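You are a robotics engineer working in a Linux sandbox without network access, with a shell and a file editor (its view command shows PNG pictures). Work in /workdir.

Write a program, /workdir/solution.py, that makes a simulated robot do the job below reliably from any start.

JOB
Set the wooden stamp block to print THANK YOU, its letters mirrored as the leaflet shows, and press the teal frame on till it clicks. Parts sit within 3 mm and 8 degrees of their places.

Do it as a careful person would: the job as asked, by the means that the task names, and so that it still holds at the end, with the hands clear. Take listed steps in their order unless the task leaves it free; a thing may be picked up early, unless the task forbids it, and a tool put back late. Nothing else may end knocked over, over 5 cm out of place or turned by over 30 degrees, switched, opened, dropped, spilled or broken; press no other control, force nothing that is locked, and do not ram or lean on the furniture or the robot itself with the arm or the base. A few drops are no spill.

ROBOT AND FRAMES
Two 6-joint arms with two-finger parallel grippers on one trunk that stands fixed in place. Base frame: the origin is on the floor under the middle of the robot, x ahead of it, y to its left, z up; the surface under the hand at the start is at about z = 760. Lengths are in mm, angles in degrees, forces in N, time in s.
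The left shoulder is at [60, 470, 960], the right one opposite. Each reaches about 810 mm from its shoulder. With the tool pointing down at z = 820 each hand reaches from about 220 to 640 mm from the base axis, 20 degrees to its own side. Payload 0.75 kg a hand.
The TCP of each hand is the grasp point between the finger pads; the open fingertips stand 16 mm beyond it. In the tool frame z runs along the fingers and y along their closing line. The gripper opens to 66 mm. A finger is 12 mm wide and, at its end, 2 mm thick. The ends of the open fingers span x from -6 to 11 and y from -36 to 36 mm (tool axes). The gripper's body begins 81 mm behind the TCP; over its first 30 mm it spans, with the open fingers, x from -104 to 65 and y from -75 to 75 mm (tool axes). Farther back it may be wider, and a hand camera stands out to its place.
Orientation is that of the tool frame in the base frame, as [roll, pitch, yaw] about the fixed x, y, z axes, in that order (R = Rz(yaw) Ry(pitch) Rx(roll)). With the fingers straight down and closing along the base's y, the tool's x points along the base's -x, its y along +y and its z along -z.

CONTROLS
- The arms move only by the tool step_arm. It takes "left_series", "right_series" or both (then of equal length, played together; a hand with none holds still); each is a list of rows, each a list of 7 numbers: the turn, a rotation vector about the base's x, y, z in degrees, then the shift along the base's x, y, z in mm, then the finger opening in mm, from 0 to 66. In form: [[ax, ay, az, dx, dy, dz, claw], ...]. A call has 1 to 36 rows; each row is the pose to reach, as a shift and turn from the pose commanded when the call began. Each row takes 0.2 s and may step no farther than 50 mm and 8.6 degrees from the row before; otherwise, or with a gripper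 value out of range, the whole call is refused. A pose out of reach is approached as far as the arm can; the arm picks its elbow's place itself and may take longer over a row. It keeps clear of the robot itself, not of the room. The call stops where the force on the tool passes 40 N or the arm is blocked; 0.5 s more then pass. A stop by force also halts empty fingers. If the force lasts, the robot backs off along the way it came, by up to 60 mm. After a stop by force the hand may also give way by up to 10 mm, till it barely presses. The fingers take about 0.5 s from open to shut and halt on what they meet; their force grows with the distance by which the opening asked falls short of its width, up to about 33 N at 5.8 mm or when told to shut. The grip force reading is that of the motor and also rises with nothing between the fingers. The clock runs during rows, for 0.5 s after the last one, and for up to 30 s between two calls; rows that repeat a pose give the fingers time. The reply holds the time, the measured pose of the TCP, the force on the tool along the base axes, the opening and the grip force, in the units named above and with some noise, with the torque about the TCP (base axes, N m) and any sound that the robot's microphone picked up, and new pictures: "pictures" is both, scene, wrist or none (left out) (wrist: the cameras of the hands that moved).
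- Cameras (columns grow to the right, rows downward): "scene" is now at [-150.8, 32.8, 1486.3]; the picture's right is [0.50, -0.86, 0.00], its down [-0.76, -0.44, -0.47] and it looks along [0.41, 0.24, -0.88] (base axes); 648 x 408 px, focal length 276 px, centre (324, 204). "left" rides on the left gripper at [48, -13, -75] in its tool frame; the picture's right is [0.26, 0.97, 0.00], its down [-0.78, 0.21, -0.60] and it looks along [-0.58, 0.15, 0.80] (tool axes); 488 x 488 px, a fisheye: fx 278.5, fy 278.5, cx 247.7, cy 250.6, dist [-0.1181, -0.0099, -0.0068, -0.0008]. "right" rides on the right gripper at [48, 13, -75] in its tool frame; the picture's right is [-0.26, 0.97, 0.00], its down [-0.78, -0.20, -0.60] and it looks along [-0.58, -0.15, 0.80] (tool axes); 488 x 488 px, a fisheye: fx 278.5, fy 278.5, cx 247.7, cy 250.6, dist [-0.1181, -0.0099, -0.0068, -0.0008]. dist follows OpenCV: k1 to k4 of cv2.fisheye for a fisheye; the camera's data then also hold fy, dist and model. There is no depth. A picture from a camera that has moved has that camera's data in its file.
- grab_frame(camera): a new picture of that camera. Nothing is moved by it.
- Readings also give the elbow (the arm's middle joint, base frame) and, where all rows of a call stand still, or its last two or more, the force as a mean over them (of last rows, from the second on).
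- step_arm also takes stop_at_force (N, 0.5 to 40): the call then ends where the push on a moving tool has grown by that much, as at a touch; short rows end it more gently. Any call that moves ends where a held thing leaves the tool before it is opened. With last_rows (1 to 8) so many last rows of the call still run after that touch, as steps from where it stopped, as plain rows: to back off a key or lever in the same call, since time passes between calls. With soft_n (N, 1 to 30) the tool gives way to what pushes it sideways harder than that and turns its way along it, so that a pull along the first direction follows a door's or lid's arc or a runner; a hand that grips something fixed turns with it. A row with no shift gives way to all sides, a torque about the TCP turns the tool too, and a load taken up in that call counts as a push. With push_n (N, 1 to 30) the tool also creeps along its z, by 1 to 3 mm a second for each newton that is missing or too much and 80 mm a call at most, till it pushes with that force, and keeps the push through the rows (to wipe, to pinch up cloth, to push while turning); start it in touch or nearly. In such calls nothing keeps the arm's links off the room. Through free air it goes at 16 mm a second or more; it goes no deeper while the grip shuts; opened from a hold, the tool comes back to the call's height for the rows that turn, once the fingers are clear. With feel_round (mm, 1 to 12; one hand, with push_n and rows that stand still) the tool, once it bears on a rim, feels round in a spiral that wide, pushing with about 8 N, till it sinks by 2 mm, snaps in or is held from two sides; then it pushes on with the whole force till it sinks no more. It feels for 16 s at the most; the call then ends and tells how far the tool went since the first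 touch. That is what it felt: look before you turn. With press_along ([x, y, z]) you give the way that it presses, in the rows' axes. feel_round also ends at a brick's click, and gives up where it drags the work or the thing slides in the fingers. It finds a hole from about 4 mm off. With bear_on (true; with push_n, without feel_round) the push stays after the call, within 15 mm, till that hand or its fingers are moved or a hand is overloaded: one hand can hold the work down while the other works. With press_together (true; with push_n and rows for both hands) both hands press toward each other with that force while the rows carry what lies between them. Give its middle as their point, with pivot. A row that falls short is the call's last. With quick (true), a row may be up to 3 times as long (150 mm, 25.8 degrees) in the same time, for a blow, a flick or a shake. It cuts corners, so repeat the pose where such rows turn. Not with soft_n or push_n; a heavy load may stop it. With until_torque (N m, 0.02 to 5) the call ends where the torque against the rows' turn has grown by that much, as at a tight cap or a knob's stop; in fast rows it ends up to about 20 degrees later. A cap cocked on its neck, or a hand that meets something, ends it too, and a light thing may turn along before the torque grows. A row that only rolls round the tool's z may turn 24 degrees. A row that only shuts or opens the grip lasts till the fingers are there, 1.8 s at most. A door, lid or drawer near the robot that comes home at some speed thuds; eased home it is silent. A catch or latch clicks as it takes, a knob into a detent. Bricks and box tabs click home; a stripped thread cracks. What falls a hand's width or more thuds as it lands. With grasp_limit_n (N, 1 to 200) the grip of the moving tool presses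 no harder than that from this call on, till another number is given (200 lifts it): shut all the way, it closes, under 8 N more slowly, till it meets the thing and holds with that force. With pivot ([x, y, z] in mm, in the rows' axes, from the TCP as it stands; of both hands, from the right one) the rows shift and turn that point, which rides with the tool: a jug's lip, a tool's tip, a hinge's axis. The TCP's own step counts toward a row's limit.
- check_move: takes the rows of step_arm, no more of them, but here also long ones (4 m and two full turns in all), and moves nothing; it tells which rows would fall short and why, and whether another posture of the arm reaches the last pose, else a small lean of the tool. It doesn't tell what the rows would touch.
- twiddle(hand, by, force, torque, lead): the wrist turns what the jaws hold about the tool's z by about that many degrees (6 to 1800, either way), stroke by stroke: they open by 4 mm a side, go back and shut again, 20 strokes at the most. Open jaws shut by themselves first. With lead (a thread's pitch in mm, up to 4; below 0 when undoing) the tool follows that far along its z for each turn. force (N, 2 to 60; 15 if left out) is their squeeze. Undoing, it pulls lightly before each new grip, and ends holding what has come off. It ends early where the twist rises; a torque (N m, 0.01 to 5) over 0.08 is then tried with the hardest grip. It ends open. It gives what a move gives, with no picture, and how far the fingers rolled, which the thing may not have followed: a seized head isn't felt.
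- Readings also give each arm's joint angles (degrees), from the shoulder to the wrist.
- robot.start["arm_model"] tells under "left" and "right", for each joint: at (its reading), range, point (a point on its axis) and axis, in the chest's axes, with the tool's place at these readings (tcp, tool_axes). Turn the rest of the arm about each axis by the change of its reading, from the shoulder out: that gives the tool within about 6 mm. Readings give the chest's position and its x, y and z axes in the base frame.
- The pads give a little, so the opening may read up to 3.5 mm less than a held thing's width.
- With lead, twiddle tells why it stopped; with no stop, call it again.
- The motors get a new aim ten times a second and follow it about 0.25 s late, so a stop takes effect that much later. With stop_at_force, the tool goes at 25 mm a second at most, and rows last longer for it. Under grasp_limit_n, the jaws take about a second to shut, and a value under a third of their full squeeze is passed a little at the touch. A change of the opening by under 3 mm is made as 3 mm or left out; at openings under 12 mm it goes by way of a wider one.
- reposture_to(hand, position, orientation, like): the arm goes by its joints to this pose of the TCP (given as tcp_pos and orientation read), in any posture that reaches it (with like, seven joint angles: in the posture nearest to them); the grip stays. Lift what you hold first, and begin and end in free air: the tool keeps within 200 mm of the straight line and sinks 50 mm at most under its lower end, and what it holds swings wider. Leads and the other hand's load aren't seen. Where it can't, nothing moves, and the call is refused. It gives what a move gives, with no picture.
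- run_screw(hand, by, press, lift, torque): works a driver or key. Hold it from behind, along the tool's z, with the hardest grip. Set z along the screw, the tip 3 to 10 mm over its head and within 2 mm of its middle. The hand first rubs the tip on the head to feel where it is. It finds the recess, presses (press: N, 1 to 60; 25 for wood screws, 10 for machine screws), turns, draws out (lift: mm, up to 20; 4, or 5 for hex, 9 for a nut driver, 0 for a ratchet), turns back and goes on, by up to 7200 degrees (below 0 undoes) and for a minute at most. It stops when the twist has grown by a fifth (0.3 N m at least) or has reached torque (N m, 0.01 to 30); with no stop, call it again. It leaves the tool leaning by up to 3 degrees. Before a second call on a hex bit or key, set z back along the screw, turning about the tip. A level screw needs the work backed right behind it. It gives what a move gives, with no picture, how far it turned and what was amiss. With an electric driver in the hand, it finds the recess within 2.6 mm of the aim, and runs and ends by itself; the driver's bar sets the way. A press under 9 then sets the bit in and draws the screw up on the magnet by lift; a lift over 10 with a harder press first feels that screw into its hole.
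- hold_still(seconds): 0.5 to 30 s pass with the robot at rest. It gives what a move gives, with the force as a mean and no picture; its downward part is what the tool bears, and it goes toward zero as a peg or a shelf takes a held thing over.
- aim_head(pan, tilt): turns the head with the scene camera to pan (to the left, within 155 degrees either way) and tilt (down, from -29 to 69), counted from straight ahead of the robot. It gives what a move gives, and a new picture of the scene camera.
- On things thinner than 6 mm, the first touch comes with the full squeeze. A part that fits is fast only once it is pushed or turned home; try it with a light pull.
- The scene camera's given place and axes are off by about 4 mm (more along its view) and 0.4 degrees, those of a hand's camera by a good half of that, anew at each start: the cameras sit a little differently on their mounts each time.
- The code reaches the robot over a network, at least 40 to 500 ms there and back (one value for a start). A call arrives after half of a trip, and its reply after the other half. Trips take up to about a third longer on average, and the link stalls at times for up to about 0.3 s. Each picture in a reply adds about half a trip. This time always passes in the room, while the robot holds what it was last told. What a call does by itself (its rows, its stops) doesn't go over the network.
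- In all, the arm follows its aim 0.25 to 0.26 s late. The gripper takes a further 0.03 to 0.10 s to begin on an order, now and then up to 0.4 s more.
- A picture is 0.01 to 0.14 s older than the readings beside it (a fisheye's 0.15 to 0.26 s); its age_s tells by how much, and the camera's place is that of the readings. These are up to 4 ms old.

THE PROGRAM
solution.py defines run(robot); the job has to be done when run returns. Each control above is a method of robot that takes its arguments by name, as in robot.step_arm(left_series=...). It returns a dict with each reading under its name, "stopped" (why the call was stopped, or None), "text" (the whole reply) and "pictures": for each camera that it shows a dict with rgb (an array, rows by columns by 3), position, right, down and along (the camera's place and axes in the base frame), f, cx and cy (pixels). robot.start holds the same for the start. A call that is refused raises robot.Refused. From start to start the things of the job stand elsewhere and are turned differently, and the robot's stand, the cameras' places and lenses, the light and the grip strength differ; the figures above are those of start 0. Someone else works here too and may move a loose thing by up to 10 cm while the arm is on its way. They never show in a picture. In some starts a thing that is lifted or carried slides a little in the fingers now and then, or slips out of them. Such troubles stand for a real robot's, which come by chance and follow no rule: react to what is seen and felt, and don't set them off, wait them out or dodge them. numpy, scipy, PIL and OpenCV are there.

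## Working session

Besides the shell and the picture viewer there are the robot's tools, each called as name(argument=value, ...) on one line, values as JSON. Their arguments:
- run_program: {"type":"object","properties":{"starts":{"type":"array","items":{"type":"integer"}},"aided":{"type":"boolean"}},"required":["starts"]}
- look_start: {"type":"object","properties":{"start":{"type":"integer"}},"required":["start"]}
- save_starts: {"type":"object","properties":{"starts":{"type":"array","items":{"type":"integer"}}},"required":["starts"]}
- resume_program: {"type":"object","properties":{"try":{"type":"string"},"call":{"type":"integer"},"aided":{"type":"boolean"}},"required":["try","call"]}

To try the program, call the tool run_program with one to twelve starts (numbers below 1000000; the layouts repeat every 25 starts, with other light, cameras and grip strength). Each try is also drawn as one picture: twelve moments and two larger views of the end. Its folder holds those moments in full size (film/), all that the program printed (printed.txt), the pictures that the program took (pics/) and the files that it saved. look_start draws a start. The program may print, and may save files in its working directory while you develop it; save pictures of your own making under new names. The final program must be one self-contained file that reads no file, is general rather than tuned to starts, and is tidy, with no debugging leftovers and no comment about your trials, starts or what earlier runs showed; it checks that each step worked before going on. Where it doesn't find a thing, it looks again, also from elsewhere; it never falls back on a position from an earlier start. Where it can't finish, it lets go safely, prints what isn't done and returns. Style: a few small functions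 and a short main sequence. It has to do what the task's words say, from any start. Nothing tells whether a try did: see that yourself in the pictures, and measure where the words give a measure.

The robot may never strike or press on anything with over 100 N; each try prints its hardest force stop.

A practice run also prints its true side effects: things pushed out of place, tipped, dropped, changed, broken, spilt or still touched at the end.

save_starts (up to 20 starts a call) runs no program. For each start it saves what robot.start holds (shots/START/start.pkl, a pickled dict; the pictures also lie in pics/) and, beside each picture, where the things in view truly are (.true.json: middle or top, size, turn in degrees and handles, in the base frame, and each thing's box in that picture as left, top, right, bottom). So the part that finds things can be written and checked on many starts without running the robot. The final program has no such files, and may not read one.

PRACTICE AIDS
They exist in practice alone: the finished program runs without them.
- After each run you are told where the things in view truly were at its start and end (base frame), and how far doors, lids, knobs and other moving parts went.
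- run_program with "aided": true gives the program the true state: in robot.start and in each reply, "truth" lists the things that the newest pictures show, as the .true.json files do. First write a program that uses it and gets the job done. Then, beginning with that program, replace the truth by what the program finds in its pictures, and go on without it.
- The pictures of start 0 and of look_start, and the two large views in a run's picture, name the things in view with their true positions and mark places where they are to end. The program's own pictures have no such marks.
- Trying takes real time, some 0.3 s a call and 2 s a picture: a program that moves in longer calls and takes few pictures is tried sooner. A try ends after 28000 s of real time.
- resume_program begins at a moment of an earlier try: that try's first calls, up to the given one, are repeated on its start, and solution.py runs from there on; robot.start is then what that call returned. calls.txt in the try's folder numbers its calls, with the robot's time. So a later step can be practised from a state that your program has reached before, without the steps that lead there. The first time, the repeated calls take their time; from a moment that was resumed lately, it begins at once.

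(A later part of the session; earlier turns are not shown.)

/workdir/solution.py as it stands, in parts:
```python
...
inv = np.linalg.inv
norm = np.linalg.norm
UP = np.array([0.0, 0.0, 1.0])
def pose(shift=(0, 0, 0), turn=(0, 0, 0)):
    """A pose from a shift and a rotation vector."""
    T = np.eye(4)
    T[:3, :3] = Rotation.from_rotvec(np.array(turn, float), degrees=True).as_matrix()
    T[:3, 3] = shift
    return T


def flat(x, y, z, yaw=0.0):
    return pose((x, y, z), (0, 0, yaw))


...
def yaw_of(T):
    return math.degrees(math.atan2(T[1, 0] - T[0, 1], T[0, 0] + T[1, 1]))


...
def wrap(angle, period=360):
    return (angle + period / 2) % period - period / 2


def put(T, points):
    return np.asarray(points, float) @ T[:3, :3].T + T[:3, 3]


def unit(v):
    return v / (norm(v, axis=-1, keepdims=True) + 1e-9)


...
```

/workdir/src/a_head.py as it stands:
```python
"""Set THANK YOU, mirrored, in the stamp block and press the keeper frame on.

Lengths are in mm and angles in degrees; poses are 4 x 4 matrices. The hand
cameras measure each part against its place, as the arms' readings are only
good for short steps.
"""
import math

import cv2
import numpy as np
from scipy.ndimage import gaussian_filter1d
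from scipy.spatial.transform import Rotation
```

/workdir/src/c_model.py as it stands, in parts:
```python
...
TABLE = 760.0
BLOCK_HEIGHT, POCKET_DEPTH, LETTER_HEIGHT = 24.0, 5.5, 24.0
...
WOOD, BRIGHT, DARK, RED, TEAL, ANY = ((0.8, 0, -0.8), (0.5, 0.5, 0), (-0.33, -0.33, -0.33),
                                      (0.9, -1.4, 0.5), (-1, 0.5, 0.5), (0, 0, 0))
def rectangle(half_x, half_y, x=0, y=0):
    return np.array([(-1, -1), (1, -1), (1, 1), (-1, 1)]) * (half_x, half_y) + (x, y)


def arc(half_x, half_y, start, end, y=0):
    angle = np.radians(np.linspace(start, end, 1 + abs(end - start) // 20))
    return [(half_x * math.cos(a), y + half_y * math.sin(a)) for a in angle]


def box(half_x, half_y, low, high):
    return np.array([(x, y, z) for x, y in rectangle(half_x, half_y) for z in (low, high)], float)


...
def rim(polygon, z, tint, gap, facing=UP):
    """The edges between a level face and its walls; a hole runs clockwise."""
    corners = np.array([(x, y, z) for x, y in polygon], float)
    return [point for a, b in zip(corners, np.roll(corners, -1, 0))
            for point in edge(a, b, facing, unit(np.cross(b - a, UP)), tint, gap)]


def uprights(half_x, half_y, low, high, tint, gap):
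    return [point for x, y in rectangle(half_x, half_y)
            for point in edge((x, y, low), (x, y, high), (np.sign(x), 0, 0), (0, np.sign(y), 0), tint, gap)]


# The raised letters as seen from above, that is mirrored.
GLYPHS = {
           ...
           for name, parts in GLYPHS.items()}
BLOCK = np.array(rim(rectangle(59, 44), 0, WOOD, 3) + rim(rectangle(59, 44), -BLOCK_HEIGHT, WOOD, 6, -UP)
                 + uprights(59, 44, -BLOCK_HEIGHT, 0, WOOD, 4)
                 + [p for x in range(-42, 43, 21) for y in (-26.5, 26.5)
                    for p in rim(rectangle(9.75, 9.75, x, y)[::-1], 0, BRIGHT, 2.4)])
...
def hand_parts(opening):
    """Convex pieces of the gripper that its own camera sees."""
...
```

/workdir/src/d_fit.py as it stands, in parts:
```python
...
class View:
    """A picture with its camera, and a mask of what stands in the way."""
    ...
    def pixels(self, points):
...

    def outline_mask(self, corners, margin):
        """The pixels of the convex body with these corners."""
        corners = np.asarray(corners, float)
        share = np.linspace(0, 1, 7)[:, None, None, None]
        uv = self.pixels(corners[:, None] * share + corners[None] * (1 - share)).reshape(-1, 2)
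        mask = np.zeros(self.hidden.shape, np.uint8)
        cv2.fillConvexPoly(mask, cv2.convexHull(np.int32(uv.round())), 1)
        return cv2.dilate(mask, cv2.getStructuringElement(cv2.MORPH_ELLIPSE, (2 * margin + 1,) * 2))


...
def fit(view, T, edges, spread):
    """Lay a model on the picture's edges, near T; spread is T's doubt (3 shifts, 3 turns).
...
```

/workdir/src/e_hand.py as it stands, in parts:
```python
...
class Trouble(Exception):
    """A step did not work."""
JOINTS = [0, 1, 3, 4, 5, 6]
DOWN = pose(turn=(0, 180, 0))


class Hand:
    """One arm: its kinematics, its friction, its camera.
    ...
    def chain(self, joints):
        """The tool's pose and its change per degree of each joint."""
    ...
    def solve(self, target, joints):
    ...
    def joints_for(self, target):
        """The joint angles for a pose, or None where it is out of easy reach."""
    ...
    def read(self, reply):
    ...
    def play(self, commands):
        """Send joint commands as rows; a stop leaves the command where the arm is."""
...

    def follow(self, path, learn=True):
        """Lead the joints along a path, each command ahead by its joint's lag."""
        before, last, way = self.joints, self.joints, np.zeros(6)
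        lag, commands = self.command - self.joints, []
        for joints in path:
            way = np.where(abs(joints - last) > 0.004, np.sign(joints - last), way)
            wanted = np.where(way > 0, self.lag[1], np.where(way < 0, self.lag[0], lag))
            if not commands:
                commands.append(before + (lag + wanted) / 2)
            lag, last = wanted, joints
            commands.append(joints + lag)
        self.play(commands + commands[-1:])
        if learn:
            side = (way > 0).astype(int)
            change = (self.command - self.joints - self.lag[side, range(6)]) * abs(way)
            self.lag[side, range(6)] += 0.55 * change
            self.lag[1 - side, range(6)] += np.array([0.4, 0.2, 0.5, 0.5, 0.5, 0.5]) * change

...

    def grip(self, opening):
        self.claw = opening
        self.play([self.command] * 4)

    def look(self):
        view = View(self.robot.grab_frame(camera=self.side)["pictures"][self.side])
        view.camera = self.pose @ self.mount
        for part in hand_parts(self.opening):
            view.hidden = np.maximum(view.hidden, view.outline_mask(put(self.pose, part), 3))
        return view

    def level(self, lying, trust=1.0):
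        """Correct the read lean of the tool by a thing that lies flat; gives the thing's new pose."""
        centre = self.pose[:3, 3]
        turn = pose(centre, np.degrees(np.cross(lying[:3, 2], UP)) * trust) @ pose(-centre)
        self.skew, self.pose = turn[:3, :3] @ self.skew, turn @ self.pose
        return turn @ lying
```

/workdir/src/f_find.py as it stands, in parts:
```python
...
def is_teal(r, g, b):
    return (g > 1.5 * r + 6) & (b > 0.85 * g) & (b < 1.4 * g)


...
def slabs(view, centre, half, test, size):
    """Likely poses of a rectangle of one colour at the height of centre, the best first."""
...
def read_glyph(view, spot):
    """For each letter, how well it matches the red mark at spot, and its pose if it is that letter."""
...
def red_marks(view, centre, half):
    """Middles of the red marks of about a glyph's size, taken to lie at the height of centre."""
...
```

View /tmp/a.png

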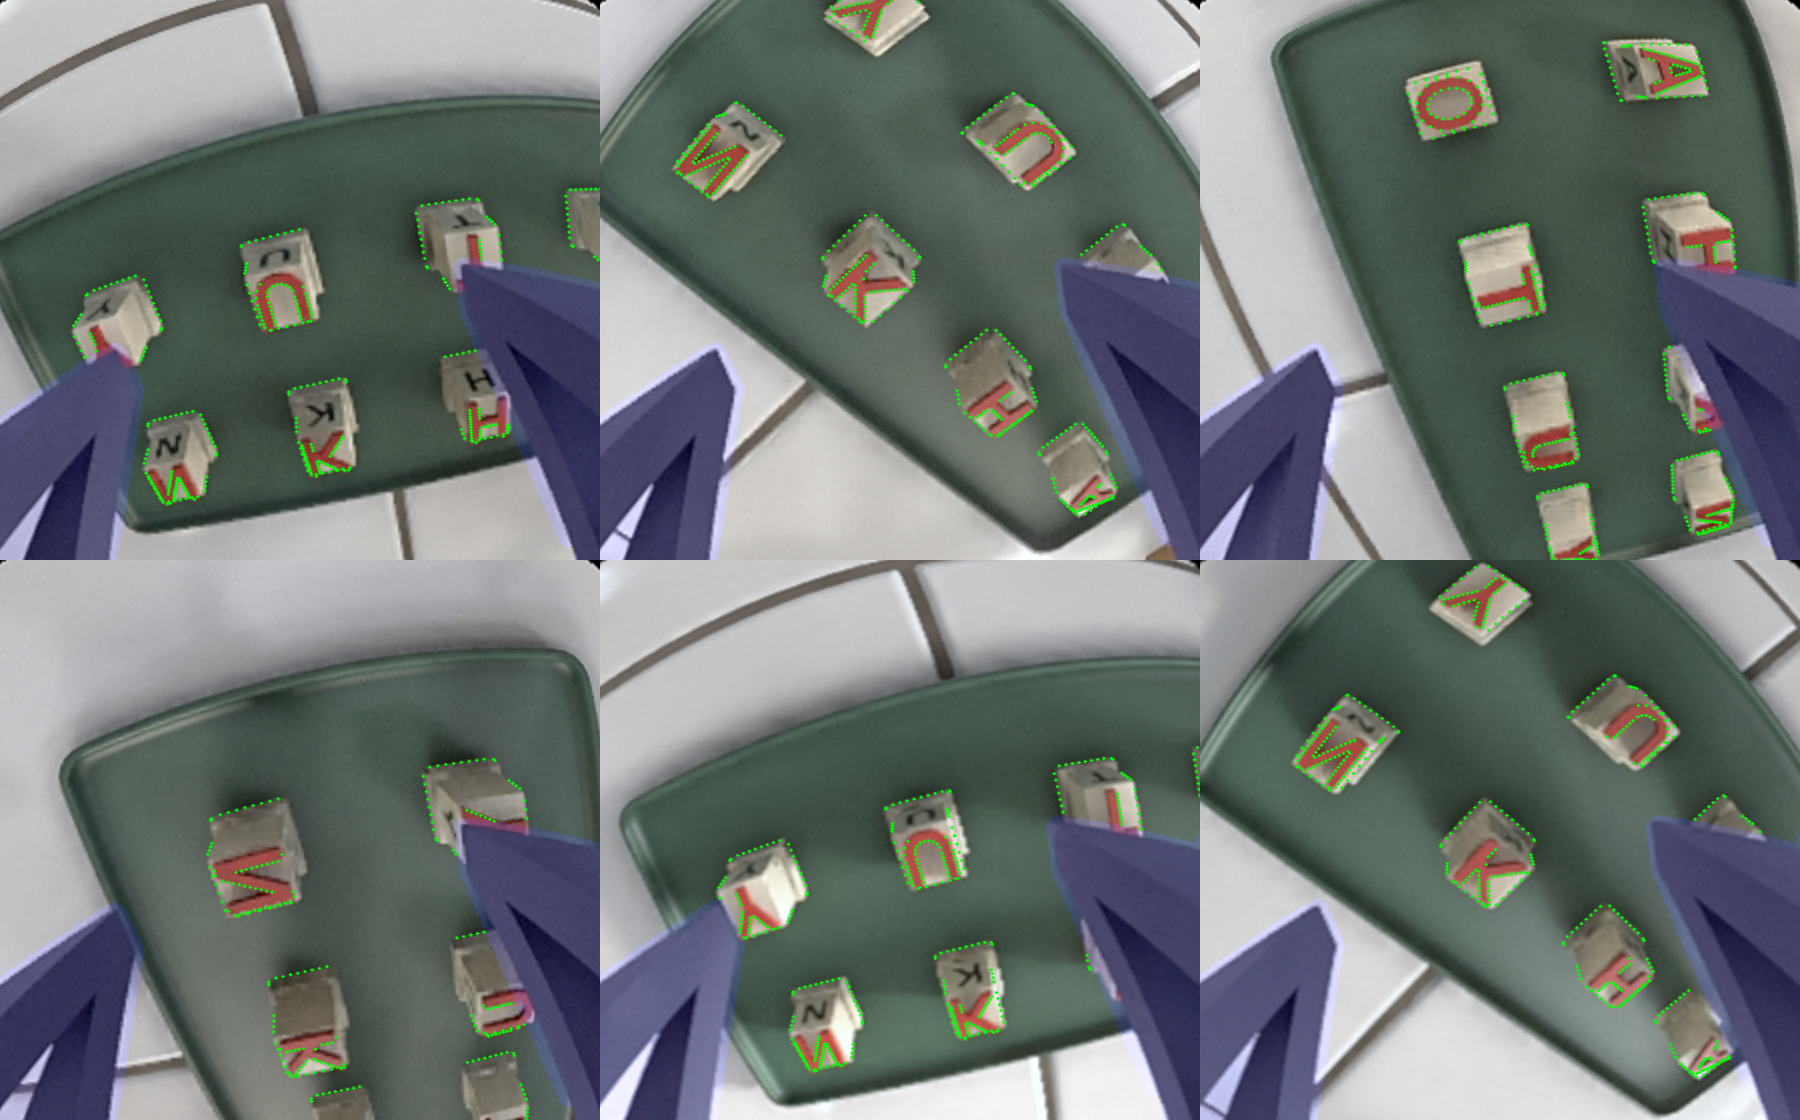

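```bash
cd /workdir/src; df -h /workdir | tail -1; python3 - <<'E'
s=open('c_model.py').read()
a=s.index('# The raised letters'); b=s.index('BLOCK = np.array')
s=s[:a]+'''def mirrored(half):
    return half + [(-x, y) for x, y in half[::-1] if x]


# The raised letters as seen from above, that is mirrored.
GLYPHS = {
    "T": [mirrored([(1.2, -6.9), (1.2, 4.45), (5.7, 4.45), (5.7, 6.8)])],
    "H": [mirrored([(3, -0.9), (3, -6.9), (5.8, -6.9), (5.8, 6.8), (3, 6.8), (3, 1.4)])],
    "A": [mirrored([(2.3, -3.5), (3.6, -6.9), (6.3, -6.9), (1.35, 6.8)]), [(-1.7, -1.15), (0, 4.6), (1.7, -1.15)]],
    "N": [[(-5.8, -6.9), (-2.8, -6.9), (3.35, 3.75), (3.35, -6.9), (5.8, -6.9), (5.8, 6.8), (2.8, 6.8),
           (-3.35, -3.85), (-3.35, 6.8), (-5.8, 6.8)]],
    "K": [[(6.2, -6.9), (6.2, 6.8), (3.6, 6.8), (3.6, 0.2), (-2.5, 6.8), (-5.85, 6.8), (0.1, 0.9), (-6.3, -6.9),
           (-3.2, -6.9), (1.7, -0.8), (3.6, -2), (3.6, -6.9)]],
    "Y": [mirrored([(1.3, -6.9), (1.3, -1.35), (6.2, 6.8), (3.45, 6.8), (0, 0.8)])],
    "O": [arc(6.6, 6.9, 0, 340), arc(3.7, 4.6, 340, 0)],
    "U": [arc(5.85, 5.4, 180, 360, -1.6) + [(5.85, 6.8), (3.15, 6.8)] + arc(3.15, 3.1, 360, 180, -1.6)
          + [(-3.15, 6.8), (-5.85, 6.8)]],
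}
FOOT = rim(rectangle(9, 9), 0, ANY, 1, -UP) + uprights(9, 9, 0, 3.5, ANY, 0.8)
BODY = uprights(7.1, 7.8, 10, 22, ANY, 2) + rim(rectangle(7.1, 7.8), 22, ANY, 2)
RELIEF = {name: [(point, top, unit(wall - 0.2 * UP), tint) for part in parts
                 for point, top, wall, tint in rim(part, LETTER_HEIGHT, RED, 0.8)]
          for name, parts in GLYPHS.items()}
LETTERS = {name: np.array(FOOT + BODY + relief) for name, relief in RELIEF.items()}
HELD_LETTERS = {name: np.array(FOOT + relief) for name, relief in RELIEF.items()}
'''+s[b:]
open('c_model.py','w').write(s)

s=open('d_fit.py').read()
s=s.replace('''    def outline_mask(self, corners, margin):
        """The pixels of the convex body with these corners."""
        corners = np.asarray(corners, float)
        share = np.linspace(0, 1, 7)[:, None, None, None]
        uv = self.pixels(corners[:, None] * share + corners[None] * (1 - share)).reshape(-1, 2)
        mask = np.zeros(self.hidden.shape, np.uint8)
        cv2.fillConvexPoly(mask, cv2.convexHull(np.int32(uv.round())), 1)
        return cv2.dilate(mask, cv2.getStructuringElement(cv2.MORPH_ELLIPSE, (2 * margin + 1,) * 2))
''','''    def behind(self, bodies, margin=3):
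        """This view with convex bodies, each given by its corners, standing in the way."""
        mask, share = np.zeros(self.hidden.shape, np.uint8), np.linspace(0, 1, 7)[:, None, None, None]
        for corners in bodies:
            uv = self.pixels(corners[:, None] * share + corners[None] * (1 - share)).reshape(-1, 2)
            cv2.fillConvexPoly(mask, cv2.convexHull(np.int32(uv.round())), 1)
        view = copy.copy(self)
        view.hidden = np.maximum(self.hidden, cv2.dilate(mask, np.ones((2 * margin + 1,) * 2)))
        return view
''')
open('d_fit.py','w').write(s)
s=open('a_head.py').read().replace("import math\n","import copy\nimport math\n"); open('a_head.py','w').write(s)

s=open('e_hand.py').read()
a=s.index('    def follow('); b=s.index('    def grip(')
s=s[:a]+'''    def follow(self, path, learn):
        """Lead the joints along a path, each command ahead by its joint's lag."""
        way, turned, commands = np.zeros(6), self.joints, []
        lag = self.command - self.joints
        for joints in path:
            moved = (abs(joints - turned) > SLACK) | ((joints - turned) * way > 0)
            way, turned = np.where(moved, np.sign(joints - turned), way), np.where(moved, joints, turned)
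            lag = np.where(way > 0, self.lag[1], np.where(way < 0, self.lag[0], lag))
            commands.append(joints + lag)
        self.play(commands + commands[-1:])
        if learn:
            side = (way > 0).astype(int)
            change = (self.command - self.joints - self.lag[side, range(6)]) * abs(way)
            self.lag[side, range(6)] += 0.5 * change
            self.lag[1 - side, range(6)] += np.array([0.4, 0.2, 0.5, 0.5, 0.5, 0.5]) * change

    def move(self, *targets, speed=22, learn=True):
        """Go in straight lines through these poses."""
        path, joints, start = [], self.joints, self.pose[:3, 3]
        for target in targets:
            goal = self.joints_for(target)
            if goal is None:
                raise Trouble(f"a place is out of the {self.side} arm's reach")
            shift, turn = target[:3, 3] - start, goal - joints
            rows = math.ceil(1.3 * max(norm(shift) / speed, abs(turn[[0, 3, 4, 5]]).sum() / 5, 0.1))
            for share in np.arange(1, rows) / rows:
                share -= 0.3 * math.sin(2 * math.pi * share) / (2 * math.pi)
                guess = joints + turn * share
                T = self.chain(guess)[0]
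                T[:3, 3] = start + shift * share
                between = self.solve(T, guess)
                path.append(guess if between is None else between)
            path.append(goal)
            joints, start = goal, target[:3, 3]
        self.follow(path, learn)

    def settle(self, target, near, speed=22):
        """Move, and correct till the fingertips read within near of their place."""
        for _ in range(4):
            self.move(target, speed=speed)
            if norm((put(target, TIP) - put(self.pose, TIP)) * (1, 1, 0.6)) < near:
                return

    def touch_down(self, farthest):
        """Lower the tool in short steps till something holds it up."""
        for _ in range(math.ceil(farthest / 4)):
            height = self.pose[2, 3]
            self.move(pose(-4 * UP) @ self.pose, speed=2, learn=False)
            if self.pose[2, 3] > height - 1.5:
                return

'''+s[b:]
s=s.replace('''        for part in hand_parts(self.opening):
            view.hidden = np.maximum(view.hidden, view.outline_mask(put(self.pose, part), 3))
        return view
''','''        return view

    def parts(self):
        return [put(self.pose, part) for part in hand_parts(self.opening)]
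''')
s=s.replace("DOWN = pose(turn=(0, 180, 0))\n","DOWN = pose(turn=(0, 180, 0))\nTIP = np.array([3.8, 0, 16])\nSLACK = np.array([0.03, 0.05, 0.08, 0.2, 0.12, 0.2])\n")
open('e_hand.py','w').write(s)
s=open('f_find.py').read()
s=s.replace("(g > 1.5 * r + 6) & (b > 0.85 * g) & (b < 1.4 * g)","(g > 1.3 * r + 5) & (b > 0.9 * g) & (b < 1.3 * g)")
open('f_find.py','w').write(s)
E
cat > g_job.py <<'E'

# ---------------------------------------------------------------- the job

# The pockets in the leaflet's order, in the block's frame.
POCKETS = {"T": (42, 26.5), "H": (21, 26.5), "A": (0, 26.5), "N": (-21, 26.5), "K": (-42, 26.5),
           "Y": (21, -26.5), "O": (0, -26.5), "U": (-21, -26.5)}
SYMMETRY = {"H": 180, "N": 180, "O": 90}
LETTER_BOX = box(9, 9, 0, LETTER_HEIGHT)
PARKING = {"left": (330, 290, 890), "right": (330, -290, 890)}


class Bench:
    """The two hands, and where the things were last seen."""

    def __init__(self, robot):
        self.robot = robot
        self.left, self.right = Hand(robot, "left"), Hand(robot, "right")
        self.block = None
        self.letters, self.seated = {}, []
        self.tray_yaw = None

    def seat(self, name):
        return self.block @ pose((*POCKETS[name], -POCKET_DEPTH))


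def raised(T, height):
    return pose(height * UP) @ T


def nearest_turn(T, yaw, period):
    """T turned by a multiple of period, to come nearest to yaw."""
    return T @ flat(0, 0, 0, round(wrap(yaw - yaw_of(T)) / period) * period)


def grip_on(height, turn=0, lean=0):
    """The tool's pose on a thing, with the fingertips this high over its origin."""
    return flat(0, 0, height, turn) @ pose(turn=(0, lean, 0)) @ DOWN @ pose(-TIP)


def travel(hand, target):
    """Go to a pose by way of a height that clears all things."""
    height = max(TABLE + 75, target[2, 3])
    if norm(target[:2, 3] - hand.pose[:2, 3]) > 15 and hand.pose[2, 3] < TABLE + 70:
        hand.move(raised(hand.pose, TABLE + 75 - hand.pose[2, 3]))
    hand.settle(target, 4)


def park(hand):
    spot = PARKING[hand.side]
    if norm(hand.pose[:3, 3] - spot) > 30:
        travel(hand, flat(*spot, np.clip(yaw_of(hand.pose @ DOWN), -100, 100)) @ DOWN)


def sight_letter(bench, hand, name, around, half):
    """Look for a standing letter near a place; note its pose."""
    view = hand.look().behind(hand.parts())
    best = None
    for mark in red_marks(view, around, half):
        readings = read_glyph(view, mark)
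        score, guess = readings[name]
        if score > 0.72 and score == max(s for s, _ in readings.values()) and (best is None or score > best[0]):
            best = score, guess
    if best is None:
        return None
    guesses = [best[1] @ flat(0, 0, 0, yaw) for yaw in (range(0, 180, 15) if name == "O" else [0])]
    letter, share = max((fit(view, g, LETTERS[name], (2, 2, 4, 2.5, 2.5, 4)) for g in guesses), key=lambda f: f[1])
    if name in SYMMETRY:
        letter = nearest_turn(letter, yaw_of(bench.letters[name]) if name in bench.letters else bench.tray_yaw,
                              SYMMETRY[name])
    elif bench.tray_yaw is None:
        bench.tray_yaw = yaw_of(letter)
    note("letter", name=name, score=best[0], share=share, T=letter)
    if share > 0.55 and norm(letter[:3, 3] - view.camera[:3, 3]) < 170:
        letter = hand.level(letter, 0.5)
    bench.letters[name] = flat(*put(letter, (0, 0, 16)) - 16 * UP, yaw_of(letter))
    return bench.letters[name]


def easy(hand, T):
    """Whether the hand gets to a pose and 45 mm over it with room to spare."""
    joints = [hand.joints_for(raised(T, height)) for height in (0, 45)]
    return all(q is not None and q[1] < 61 and q[2] > 38 and abs(q[5]) < 160 for q in joints)


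def pick(bench, hand, name, grip):
    """Take a standing letter; gives its pose in the tool's frame."""
    travel(hand, raised(bench.letters[name] @ grip, 42))
    hand.grip(34)
    for height, near in ((18, 2.5), (0, 1.5)):
        letter = sight_letter(bench, hand, name, put(bench.letters[name], (0, 0, 24)), 30)
        if letter is None:
            raise Trouble(f"{name} is not where it was")
        hand.settle(raised(letter @ grip, height), near, speed=8)
    hand.grip(0)
    held = inv(hand.pose) @ letter
    hand.move(raised(hand.pose, 42), speed=12)
    if not 11 < hand.opening < 17:
        raise Trouble(f"{name} is not in the fingers")
    return held


def ferry(bench, name):
    """Bring a letter to where the left hand reaches it upright."""
    letter = bench.letters[name]
    hand, grip = next((hand, grip_on(10, turn, lean * side)) for lean in (0, 6, 12, 18, 24, 30)
                      for hand in (bench.right, bench.left) for turn in (0, 90, -90, 180) for side in (1, -1)
                      if easy(hand, letter @ grip_on(10, turn, lean * side)))
    park(bench.left if hand is bench.right else bench.right)
    held = pick(bench, hand, name, grip)
    spots = [flat(315, -10, TABLE, yaw_of(letter) + turn) for turn in (0, 45, -45, 90, -90, 135, -135, 180)]
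    spot = next(s for s in spots if easy(hand, s @ inv(held)) and easy(bench.left, s @ LEFT_GRIP))
    hand.move(raised(spot @ inv(held), 44))
    hand.settle(raised(spot @ inv(held), 7), 3, speed=12)
    hand.touch_down(20)
    hand.grip(34)
    bench.letters[name] = flat(*(hand.pose @ held)[:2, 3], TABLE, yaw_of(spot))
    hand.move(raised(hand.pose, 50))


LEFT_GRIP = grip_on(13.5)


def sight_block(bench, view, spread):
    view = view.behind([put(bench.seat(name), box(10, 10, 5, 24)) for name in bench.seated], 1)
    block, share = fit(view, bench.block, BLOCK, spread)
    if share < 0.55:
        for guess in slabs(view, bench.block[:3, 3] - 4 * UP, 220, is_wood, (118, 88)):
            guess = nearest_turn(raised(guess, 4), yaw_of(bench.block), 180)
            block, share = max((block, share), fit(view, guess, BLOCK, (5, 5, 5, 2.5, 2.5, 3)), key=lambda f: f[1])
    note("block", share=share, T=block)
    if share < 0.45:
        raise Trouble("the block is not where it was")
    bench.block = bench.left.level(block)


def sight_both(bench, name, held, spread):
    hand = bench.left
    view = hand.look()
    letter, share = fit(view.behind(hand.parts()[::2], 0), hand.pose @ held, HELD_LETTERS[name], (1.5, 1, 1.5, 1.5, 2.5, 1.5))
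    note("held", name=name, share=share, T=letter)
    held = inv(hand.pose) @ letter
    sight_block(bench, view.behind(hand.parts() + [put(letter, LETTER_BOX)]), spread)
    note("rel", name=name, T=inv(bench.seat(name)) @ hand.pose @ held, held=held)
    return held


def insert(bench, name, held):
    hand = bench.left
    corner = np.array([1, -np.sign(POCKETS[name][1])])

    def over(offset, height, tilt=TILT):
        place = pose((*corner * offset, POCKET_DEPTH + height), (-corner[1] * tilt, corner[0] * tilt, 0))
        return bench.seat(name) @ place @ inv(held)

    travel(hand, over(0, 34))
    held = sight_both(bench, name, held, (4, 4, 4, 2, 2, 2))
    hand.settle(over(-OFFSET, 22), 2, speed=8)
    for attempt in range(5):
        hand.settle(over(-OFFSET, 11), 2, speed=5)
        held = sight_both(bench, name, held, (1, 1, 1, 0.7, 0.7, 0.7))
        hand.settle(over(-OFFSET, 4.5), 1.0, speed=3)
        note("start", T=inv(bench.seat(name)) @ hand.pose @ held)
        hand.move(over(-OFFSET, -1.5), over(OFFSET * 0.7, -3), over(OFFSET * 0.7, -6), speed=1.3, learn=False)
        note("end", T=inv(bench.seat(name)) @ hand.pose @ held, force=hand.force)
        held = sight_both(bench, name, held, (1.5, 1.5, 1, 0.7, 0.7, 1.5))
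        if (inv(bench.seat(name)) @ hand.pose @ held)[2, 3] < 3.2:
            break
    hand.grip(22)
    hand.move(raised(hand.pose, 30), speed=8)
    view = hand.look().behind(hand.parts())
    bench.seated.append(name)
    sight_block(bench, view, (2, 2, 2, 1, 1, 1))
    letter, share = fit(view, bench.seat(name), np.array(BODY + RELIEF[name]), (1.5, 1.5, 2, 2, 2, 3))
    note("rel", name=name, T=inv(bench.seat(name)) @ letter, share=share)


TILT, OFFSET = 4, 1.8


def set_letter(bench, name):
    if name not in bench.letters:
        park(bench.left)
        travel(bench.right, flat(*bench.tray[:2, 3] + (-10, -25), 905) @ DOWN)
        bench.right.grip(66)
        sight_letter(bench, bench.right, name, bench.tray[:3, 3] + 22 * UP, 140)
    if not easy(bench.left, bench.letters[name] @ LEFT_GRIP):
        ferry(bench, name)
    park(bench.right)
    insert(bench, name, pick(bench, bench.left, name, LEFT_GRIP))


def run(robot):
    bench = Bench(robot)
    scene = View(robot.start["pictures"]["scene"])
    bench.tray = slabs(scene, np.array([450, -50, 766]), 300, is_green, (220, 130))[0]
    bench.block = nearest_turn(raised(slabs(scene, np.array([450, 150, 778]), 300, is_wood, (118, 88))[0], 6), -45, 180)
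    park(bench.right)
    travel(bench.left, flat(*bench.block[:2, 3] + (-10, 10), 900, yaw_of(bench.block)) @ DOWN)
    sight_block(bench, bench.left.look().behind(bench.left.parts()), (8, 8, 5, 3, 3, 3))
    for name in POCKETS:
        set_letter(bench, name)
E
cat > ../dev/log.py <<'E'

# ---- development logging
import pickle, time, traceback
LOG = []; CALLS = [0]
def note(kind, **data):
    LOG.append(dict(kind=kind, call=CALLS[0], **{k: (v.copy() if isinstance(v, np.ndarray) else v) for k, v in data.items()}))
class Spy:
    def __init__(s, robot): s._r = robot; s.start = robot.start; s.Refused = robot.Refused
    def __getattr__(s, k):
        def call(**kw):
            CALLS[0] += 1; rep = getattr(s._r, k)(**kw)
            extra = [l for l in rep['text'].split('\n') if not l.startswith(('clock', 'left', 'right', 'chest', 'head'))] if k != 'grab_frame' else []
            note('call', name=k, extra=extra, truth=rep.get('truth'), rep={a: b for a, b in rep.items() if a not in ('pictures', 'text', 'truth')})
            return rep
        return call
_look = Hand.look
def look(self):
    v = _look(self); note('look', side=self.side, pose=self.pose, mount=self.mount, opening=self.opening); return v
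Hand.look = look
_follow = Hand.follow
def follow(self, path, learn):
    q0 = self.joints.copy(); _follow(self, path, learn)
    note('follow', side=self.side, q0=q0, goal=path[-1], c=self.command, q=self.joints, n=len(path), lag=self.lag, learn=learn, miss=put(self.chain(self.joints)[0],TIP)-put(self.chain(path[-1])[0],TIP))
Hand.follow = follow
_run = run
def run(robot):
    try: _run(Spy(robot))
    except Exception: print(traceback.format_exc()[-700:])
    finally: pickle.dump(LOG, open('log.pkl', 'wb')); print('cpu', round(time.process_time()))
E
cat > ../dev/build.sh <<'E'
#!/bin/bash
cd /workdir; cat src/[a-z]_*.py dev/log.py "$@" > solution.py; python3 -m py_compile solution.py
E
chmod +x ../dev/build.sh; ../dev/build.sh
```

```text
/dev/vda        252G  1.9G   80G   3% /
```

run_program(starts=[0,1], aided=true)

```text
start 0: the program ran to its end; ended at 172 s after 96 calls; force stops 0; side effects: none; picture: runs/011_start0/film.png
truly, at the start (base frame, mm): wooden stamp block middle [437.0, 171.0, 772.0], turned -90.0 degrees; letter a block middle [470.0, 22.0, 776.0], turned -90.0 degrees; letter h block middle [470.0, -26.0, 776.0], turned -90.0 degrees; letter k block middle [470.0, -74.0, 776.0], turned -90.0 degrees; letter n block middle [470.0, -122.0, 776.0], turned -90.0 degrees; letter o block middle [420.0, 22.0, 776.0], turned -90.0 degrees; letter t block middle [420.0, -26.0, 776.0], turned -90.0 degrees; letter u block middle [420.0, -74.0, 776.0], turned -90.0 degrees; letter y block middle [420.0, -122.0, 776.0], turned -90.0 degrees; teal keeper frame middle [369.0, 420.0, 770.0], turned 148.0 degrees; green type tray middle [445.0, -50.0, 765.0], turned -90.0 degrees; scalloped lunch box front wall middle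 [363.0, -452.0, 913.0], turned to 71.9 degrees (shut 0.0, open 90.0); scalloped lunch box left front flap middle [457.0, -479.0, 900.0], turned to 82.5 degrees (shut 0.0, open 90.0); scalloped lunch box right front flap middle [272.0, -487.0, 899.0], turned to 82.6 degrees (shut 0.0, open 90.0); rubber stamp middle [605.0, -395.0, 799.0], turned -82.0 degrees; scalloped lunch box middle [365.0, -503.0, 820.0], turned -178.0 degrees
truly, at the end (base frame, mm): wooden stamp block middle [438.0, 170.0, 772.0], turned -90.0 degrees; letter a block middle [470.0, 22.0, 776.0], turned -90.0 degrees; letter h block middle [418.0, -32.0, 776.0], turned -90.0 degrees; letter k block middle [470.0, -74.0, 776.0], turned -90.0 degrees; letter n block middle [470.0, -122.0, 776.0], turned -90.0 degrees; letter o block middle [420.0, 22.0, 776.0], turned -90.0 degrees; letter t block middle [464.0, 128.0, 792.0], turned -89.0 degrees; letter u block middle [420.0, -74.0, 776.0], turned -90.0 degrees; letter y block middle [420.0, -122.0, 776.0], turned -90.0 degrees; teal keeper frame middle [369.0, 420.0, 770.0], turned 148.0 degrees; green type tray middle [445.0, -50.0, 765.0], turned -90.0 degrees; rubber stamp middle [605.0, -395.0, 799.0], turned -82.0 degrees; scalloped lunch box front wall middle [363.0, -452.0, 913.0], turned to 71.9 degrees (shut 0.0, open 90.0)
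truly, parts that move: scalloped lunch box front wall turns from 0 (shut) to 90 (open) degrees: 71.9 at the start, 71.9 to 71.9 on the way, 71.9 at the end; scalloped lunch box left front flap turns from 0 (shut) to 90 (open) degrees: 82.5 at the start, 82.5 to 82.5 on the way, 82.5 at the end; scalloped lunch box right front flap turns from 0 (shut) to 90 (open) degrees: 82.6 at the start, 82.6 to 82.6 on the way, 82.6 at the end; scalloped lunch box right wall turns from 0 (shut) to 90 (open) degrees: 69.4 at the start, 69.4 to 69.4 on the way, 69.4 at the end; scalloped lunch box left wall turns from 0 (shut) to 90 (open) degrees: 69 at the start, 69 to 69 on the way, 69 at the end
Traceback (most recent call last):
  File "solution.py", line 750, in run
    try: _run(Spy(robot))
         ~~~~^^^^^^^^^^^^
  File "solution.py", line 723, in run
    set_letter(bench, name)
    ~~~~~~~~~~^^^^^^^^^^^^^
  File "solution.py", line 709, in set_letter
    ferry(bench, name)
    ~~~~~^^^^^^^^^^^^^
  File "solution.py", line 631, in ferry
    held = pick(bench, hand, name, grip)
  File "solution.py", line 614, in pick
    raise Trouble(f"{name} is not where it was")
<run_path>.Trouble: H is not where it was

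cpu 3

start 1: the program ran to its end; ended at 139 s after 63 calls; force stops 0; side effects: none; picture: runs/011_start1/film.png
truly, at the start (base frame, mm): wooden stamp block middle [396.0, 110.0, 772.0], turned -8.0 degrees; letter a block middle [470.0, -28.0, 776.0], turned -90.0 degrees; letter h block middle [470.0, -76.0, 776.0], turned -90.0 degrees; letter k block middle [470.0, -124.0, 776.0], turned -90.0 degrees; letter n block middle [470.0, -172.0, 776.0], turned -90.0 degrees; letter o block middle [420.0, -28.0, 776.0], turned -90.0 degrees; letter t block middle [420.0, -76.0, 776.0], turned -90.0 degrees; letter u block middle [420.0, -124.0, 776.0], turned -90.0 degrees; letter y block middle [420.0, -172.0, 776.0], turned -90.0 degrees; teal keeper frame middle [399.0, 288.0, 770.0], turned -8.0 degrees; scalloped lunch box front wall middle [363.0, -502.0, 913.0], turned to 71.9 degrees (shut 0.0, open 90.0); green type tray middle [445.0, -100.0, 765.0], turned -90.0 degrees; scalloped lunch box right front flap middle [272.0, -537.0, 899.0], turned to 82.6 degrees (shut 0.0, open 90.0); scalloped lunch box middle [365.0, -553.0, 820.0], turned -178.0 degrees; rubber stamp middle [605.0, -445.0, 799.0], turned -82.0 degrees; scalloped lunch box right wall middle [265.0, -579.0, 845.0], turned to 69.4 degrees (shut 0.0, open 90.0)
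truly, at the end (base frame, mm): wooden stamp block middle [396.0, 109.0, 772.0], turned -8.0 degrees; letter a block middle [470.0, -28.0, 776.0], turned -90.0 degrees; letter h block middle [411.0, -77.0, 776.0], turned -92.0 degrees; letter k block middle [470.0, -124.0, 776.0], turned -90.0 degrees; letter n block middle [470.0, -172.0, 776.0], turned -90.0 degrees; letter o block middle [420.0, -28.0, 776.0], turned -90.0 degrees; letter t block middle [441.0, 129.0, 790.0], turned -8.0 degrees; letter u block middle [420.0, -124.0, 776.0], turned -90.0 degrees; letter y block middle [420.0, -172.0, 776.0], turned -90.0 degrees; teal keeper frame middle [399.0, 288.0, 770.0], turned -8.0 degrees; green type tray middle [445.0, -100.0, 765.0], turned -90.0 degrees; lid stamp leaflet middle [801.0, 229.0, 896.0], turned -84.0 degrees
truly, parts that move: scalloped lunch box front wall turns from 0 (shut) to 90 (open) degrees: 71.9 at the start, 71.9 to 71.9 on the way, 71.9 at the end; scalloped lunch box right front flap turns from 0 (shut) to 90 (open) degrees: 82.6 at the start, 82.6 to 82.6 on the way, 82.6 at the end; scalloped lunch box right wall turns from 0 (shut) to 90 (open) degrees: 69.4 at the start, 69.4 to 69.4 on the way, 69.4 at the end; scalloped lunch box left front flap turns from 0 (shut) to 90 (open) degrees: 82.5 at the start, 82.5 to 82.5 on the way, 82.5 at the end; scalloped lunch box left wall turns from 0 (shut) to 90 (open) degrees: 69 at the start, 69 to 69 on the way, 69 at the end
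Traceback (most recent call last):
  File "solution.py", line 750, in run
    try: _run(Spy(robot))
         ~~~~^^^^^^^^^^^^
  File "solution.py", line 723, in run
    set_letter(bench, name)
    ~~~~~~~~~~^^^^^^^^^^^^^
  File "solution.py", line 709, in set_letter
    ferry(bench, name)
    ~~~~~^^^^^^^^^^^^^
  File "solution.py", line 631, in ferry
    held = pick(bench, hand, name, grip)
  File "solution.py", line 614, in pick
    raise Trouble(f"{name} is not where it was")
<run_path>.Trouble: H is not where it was

cpu 2
```

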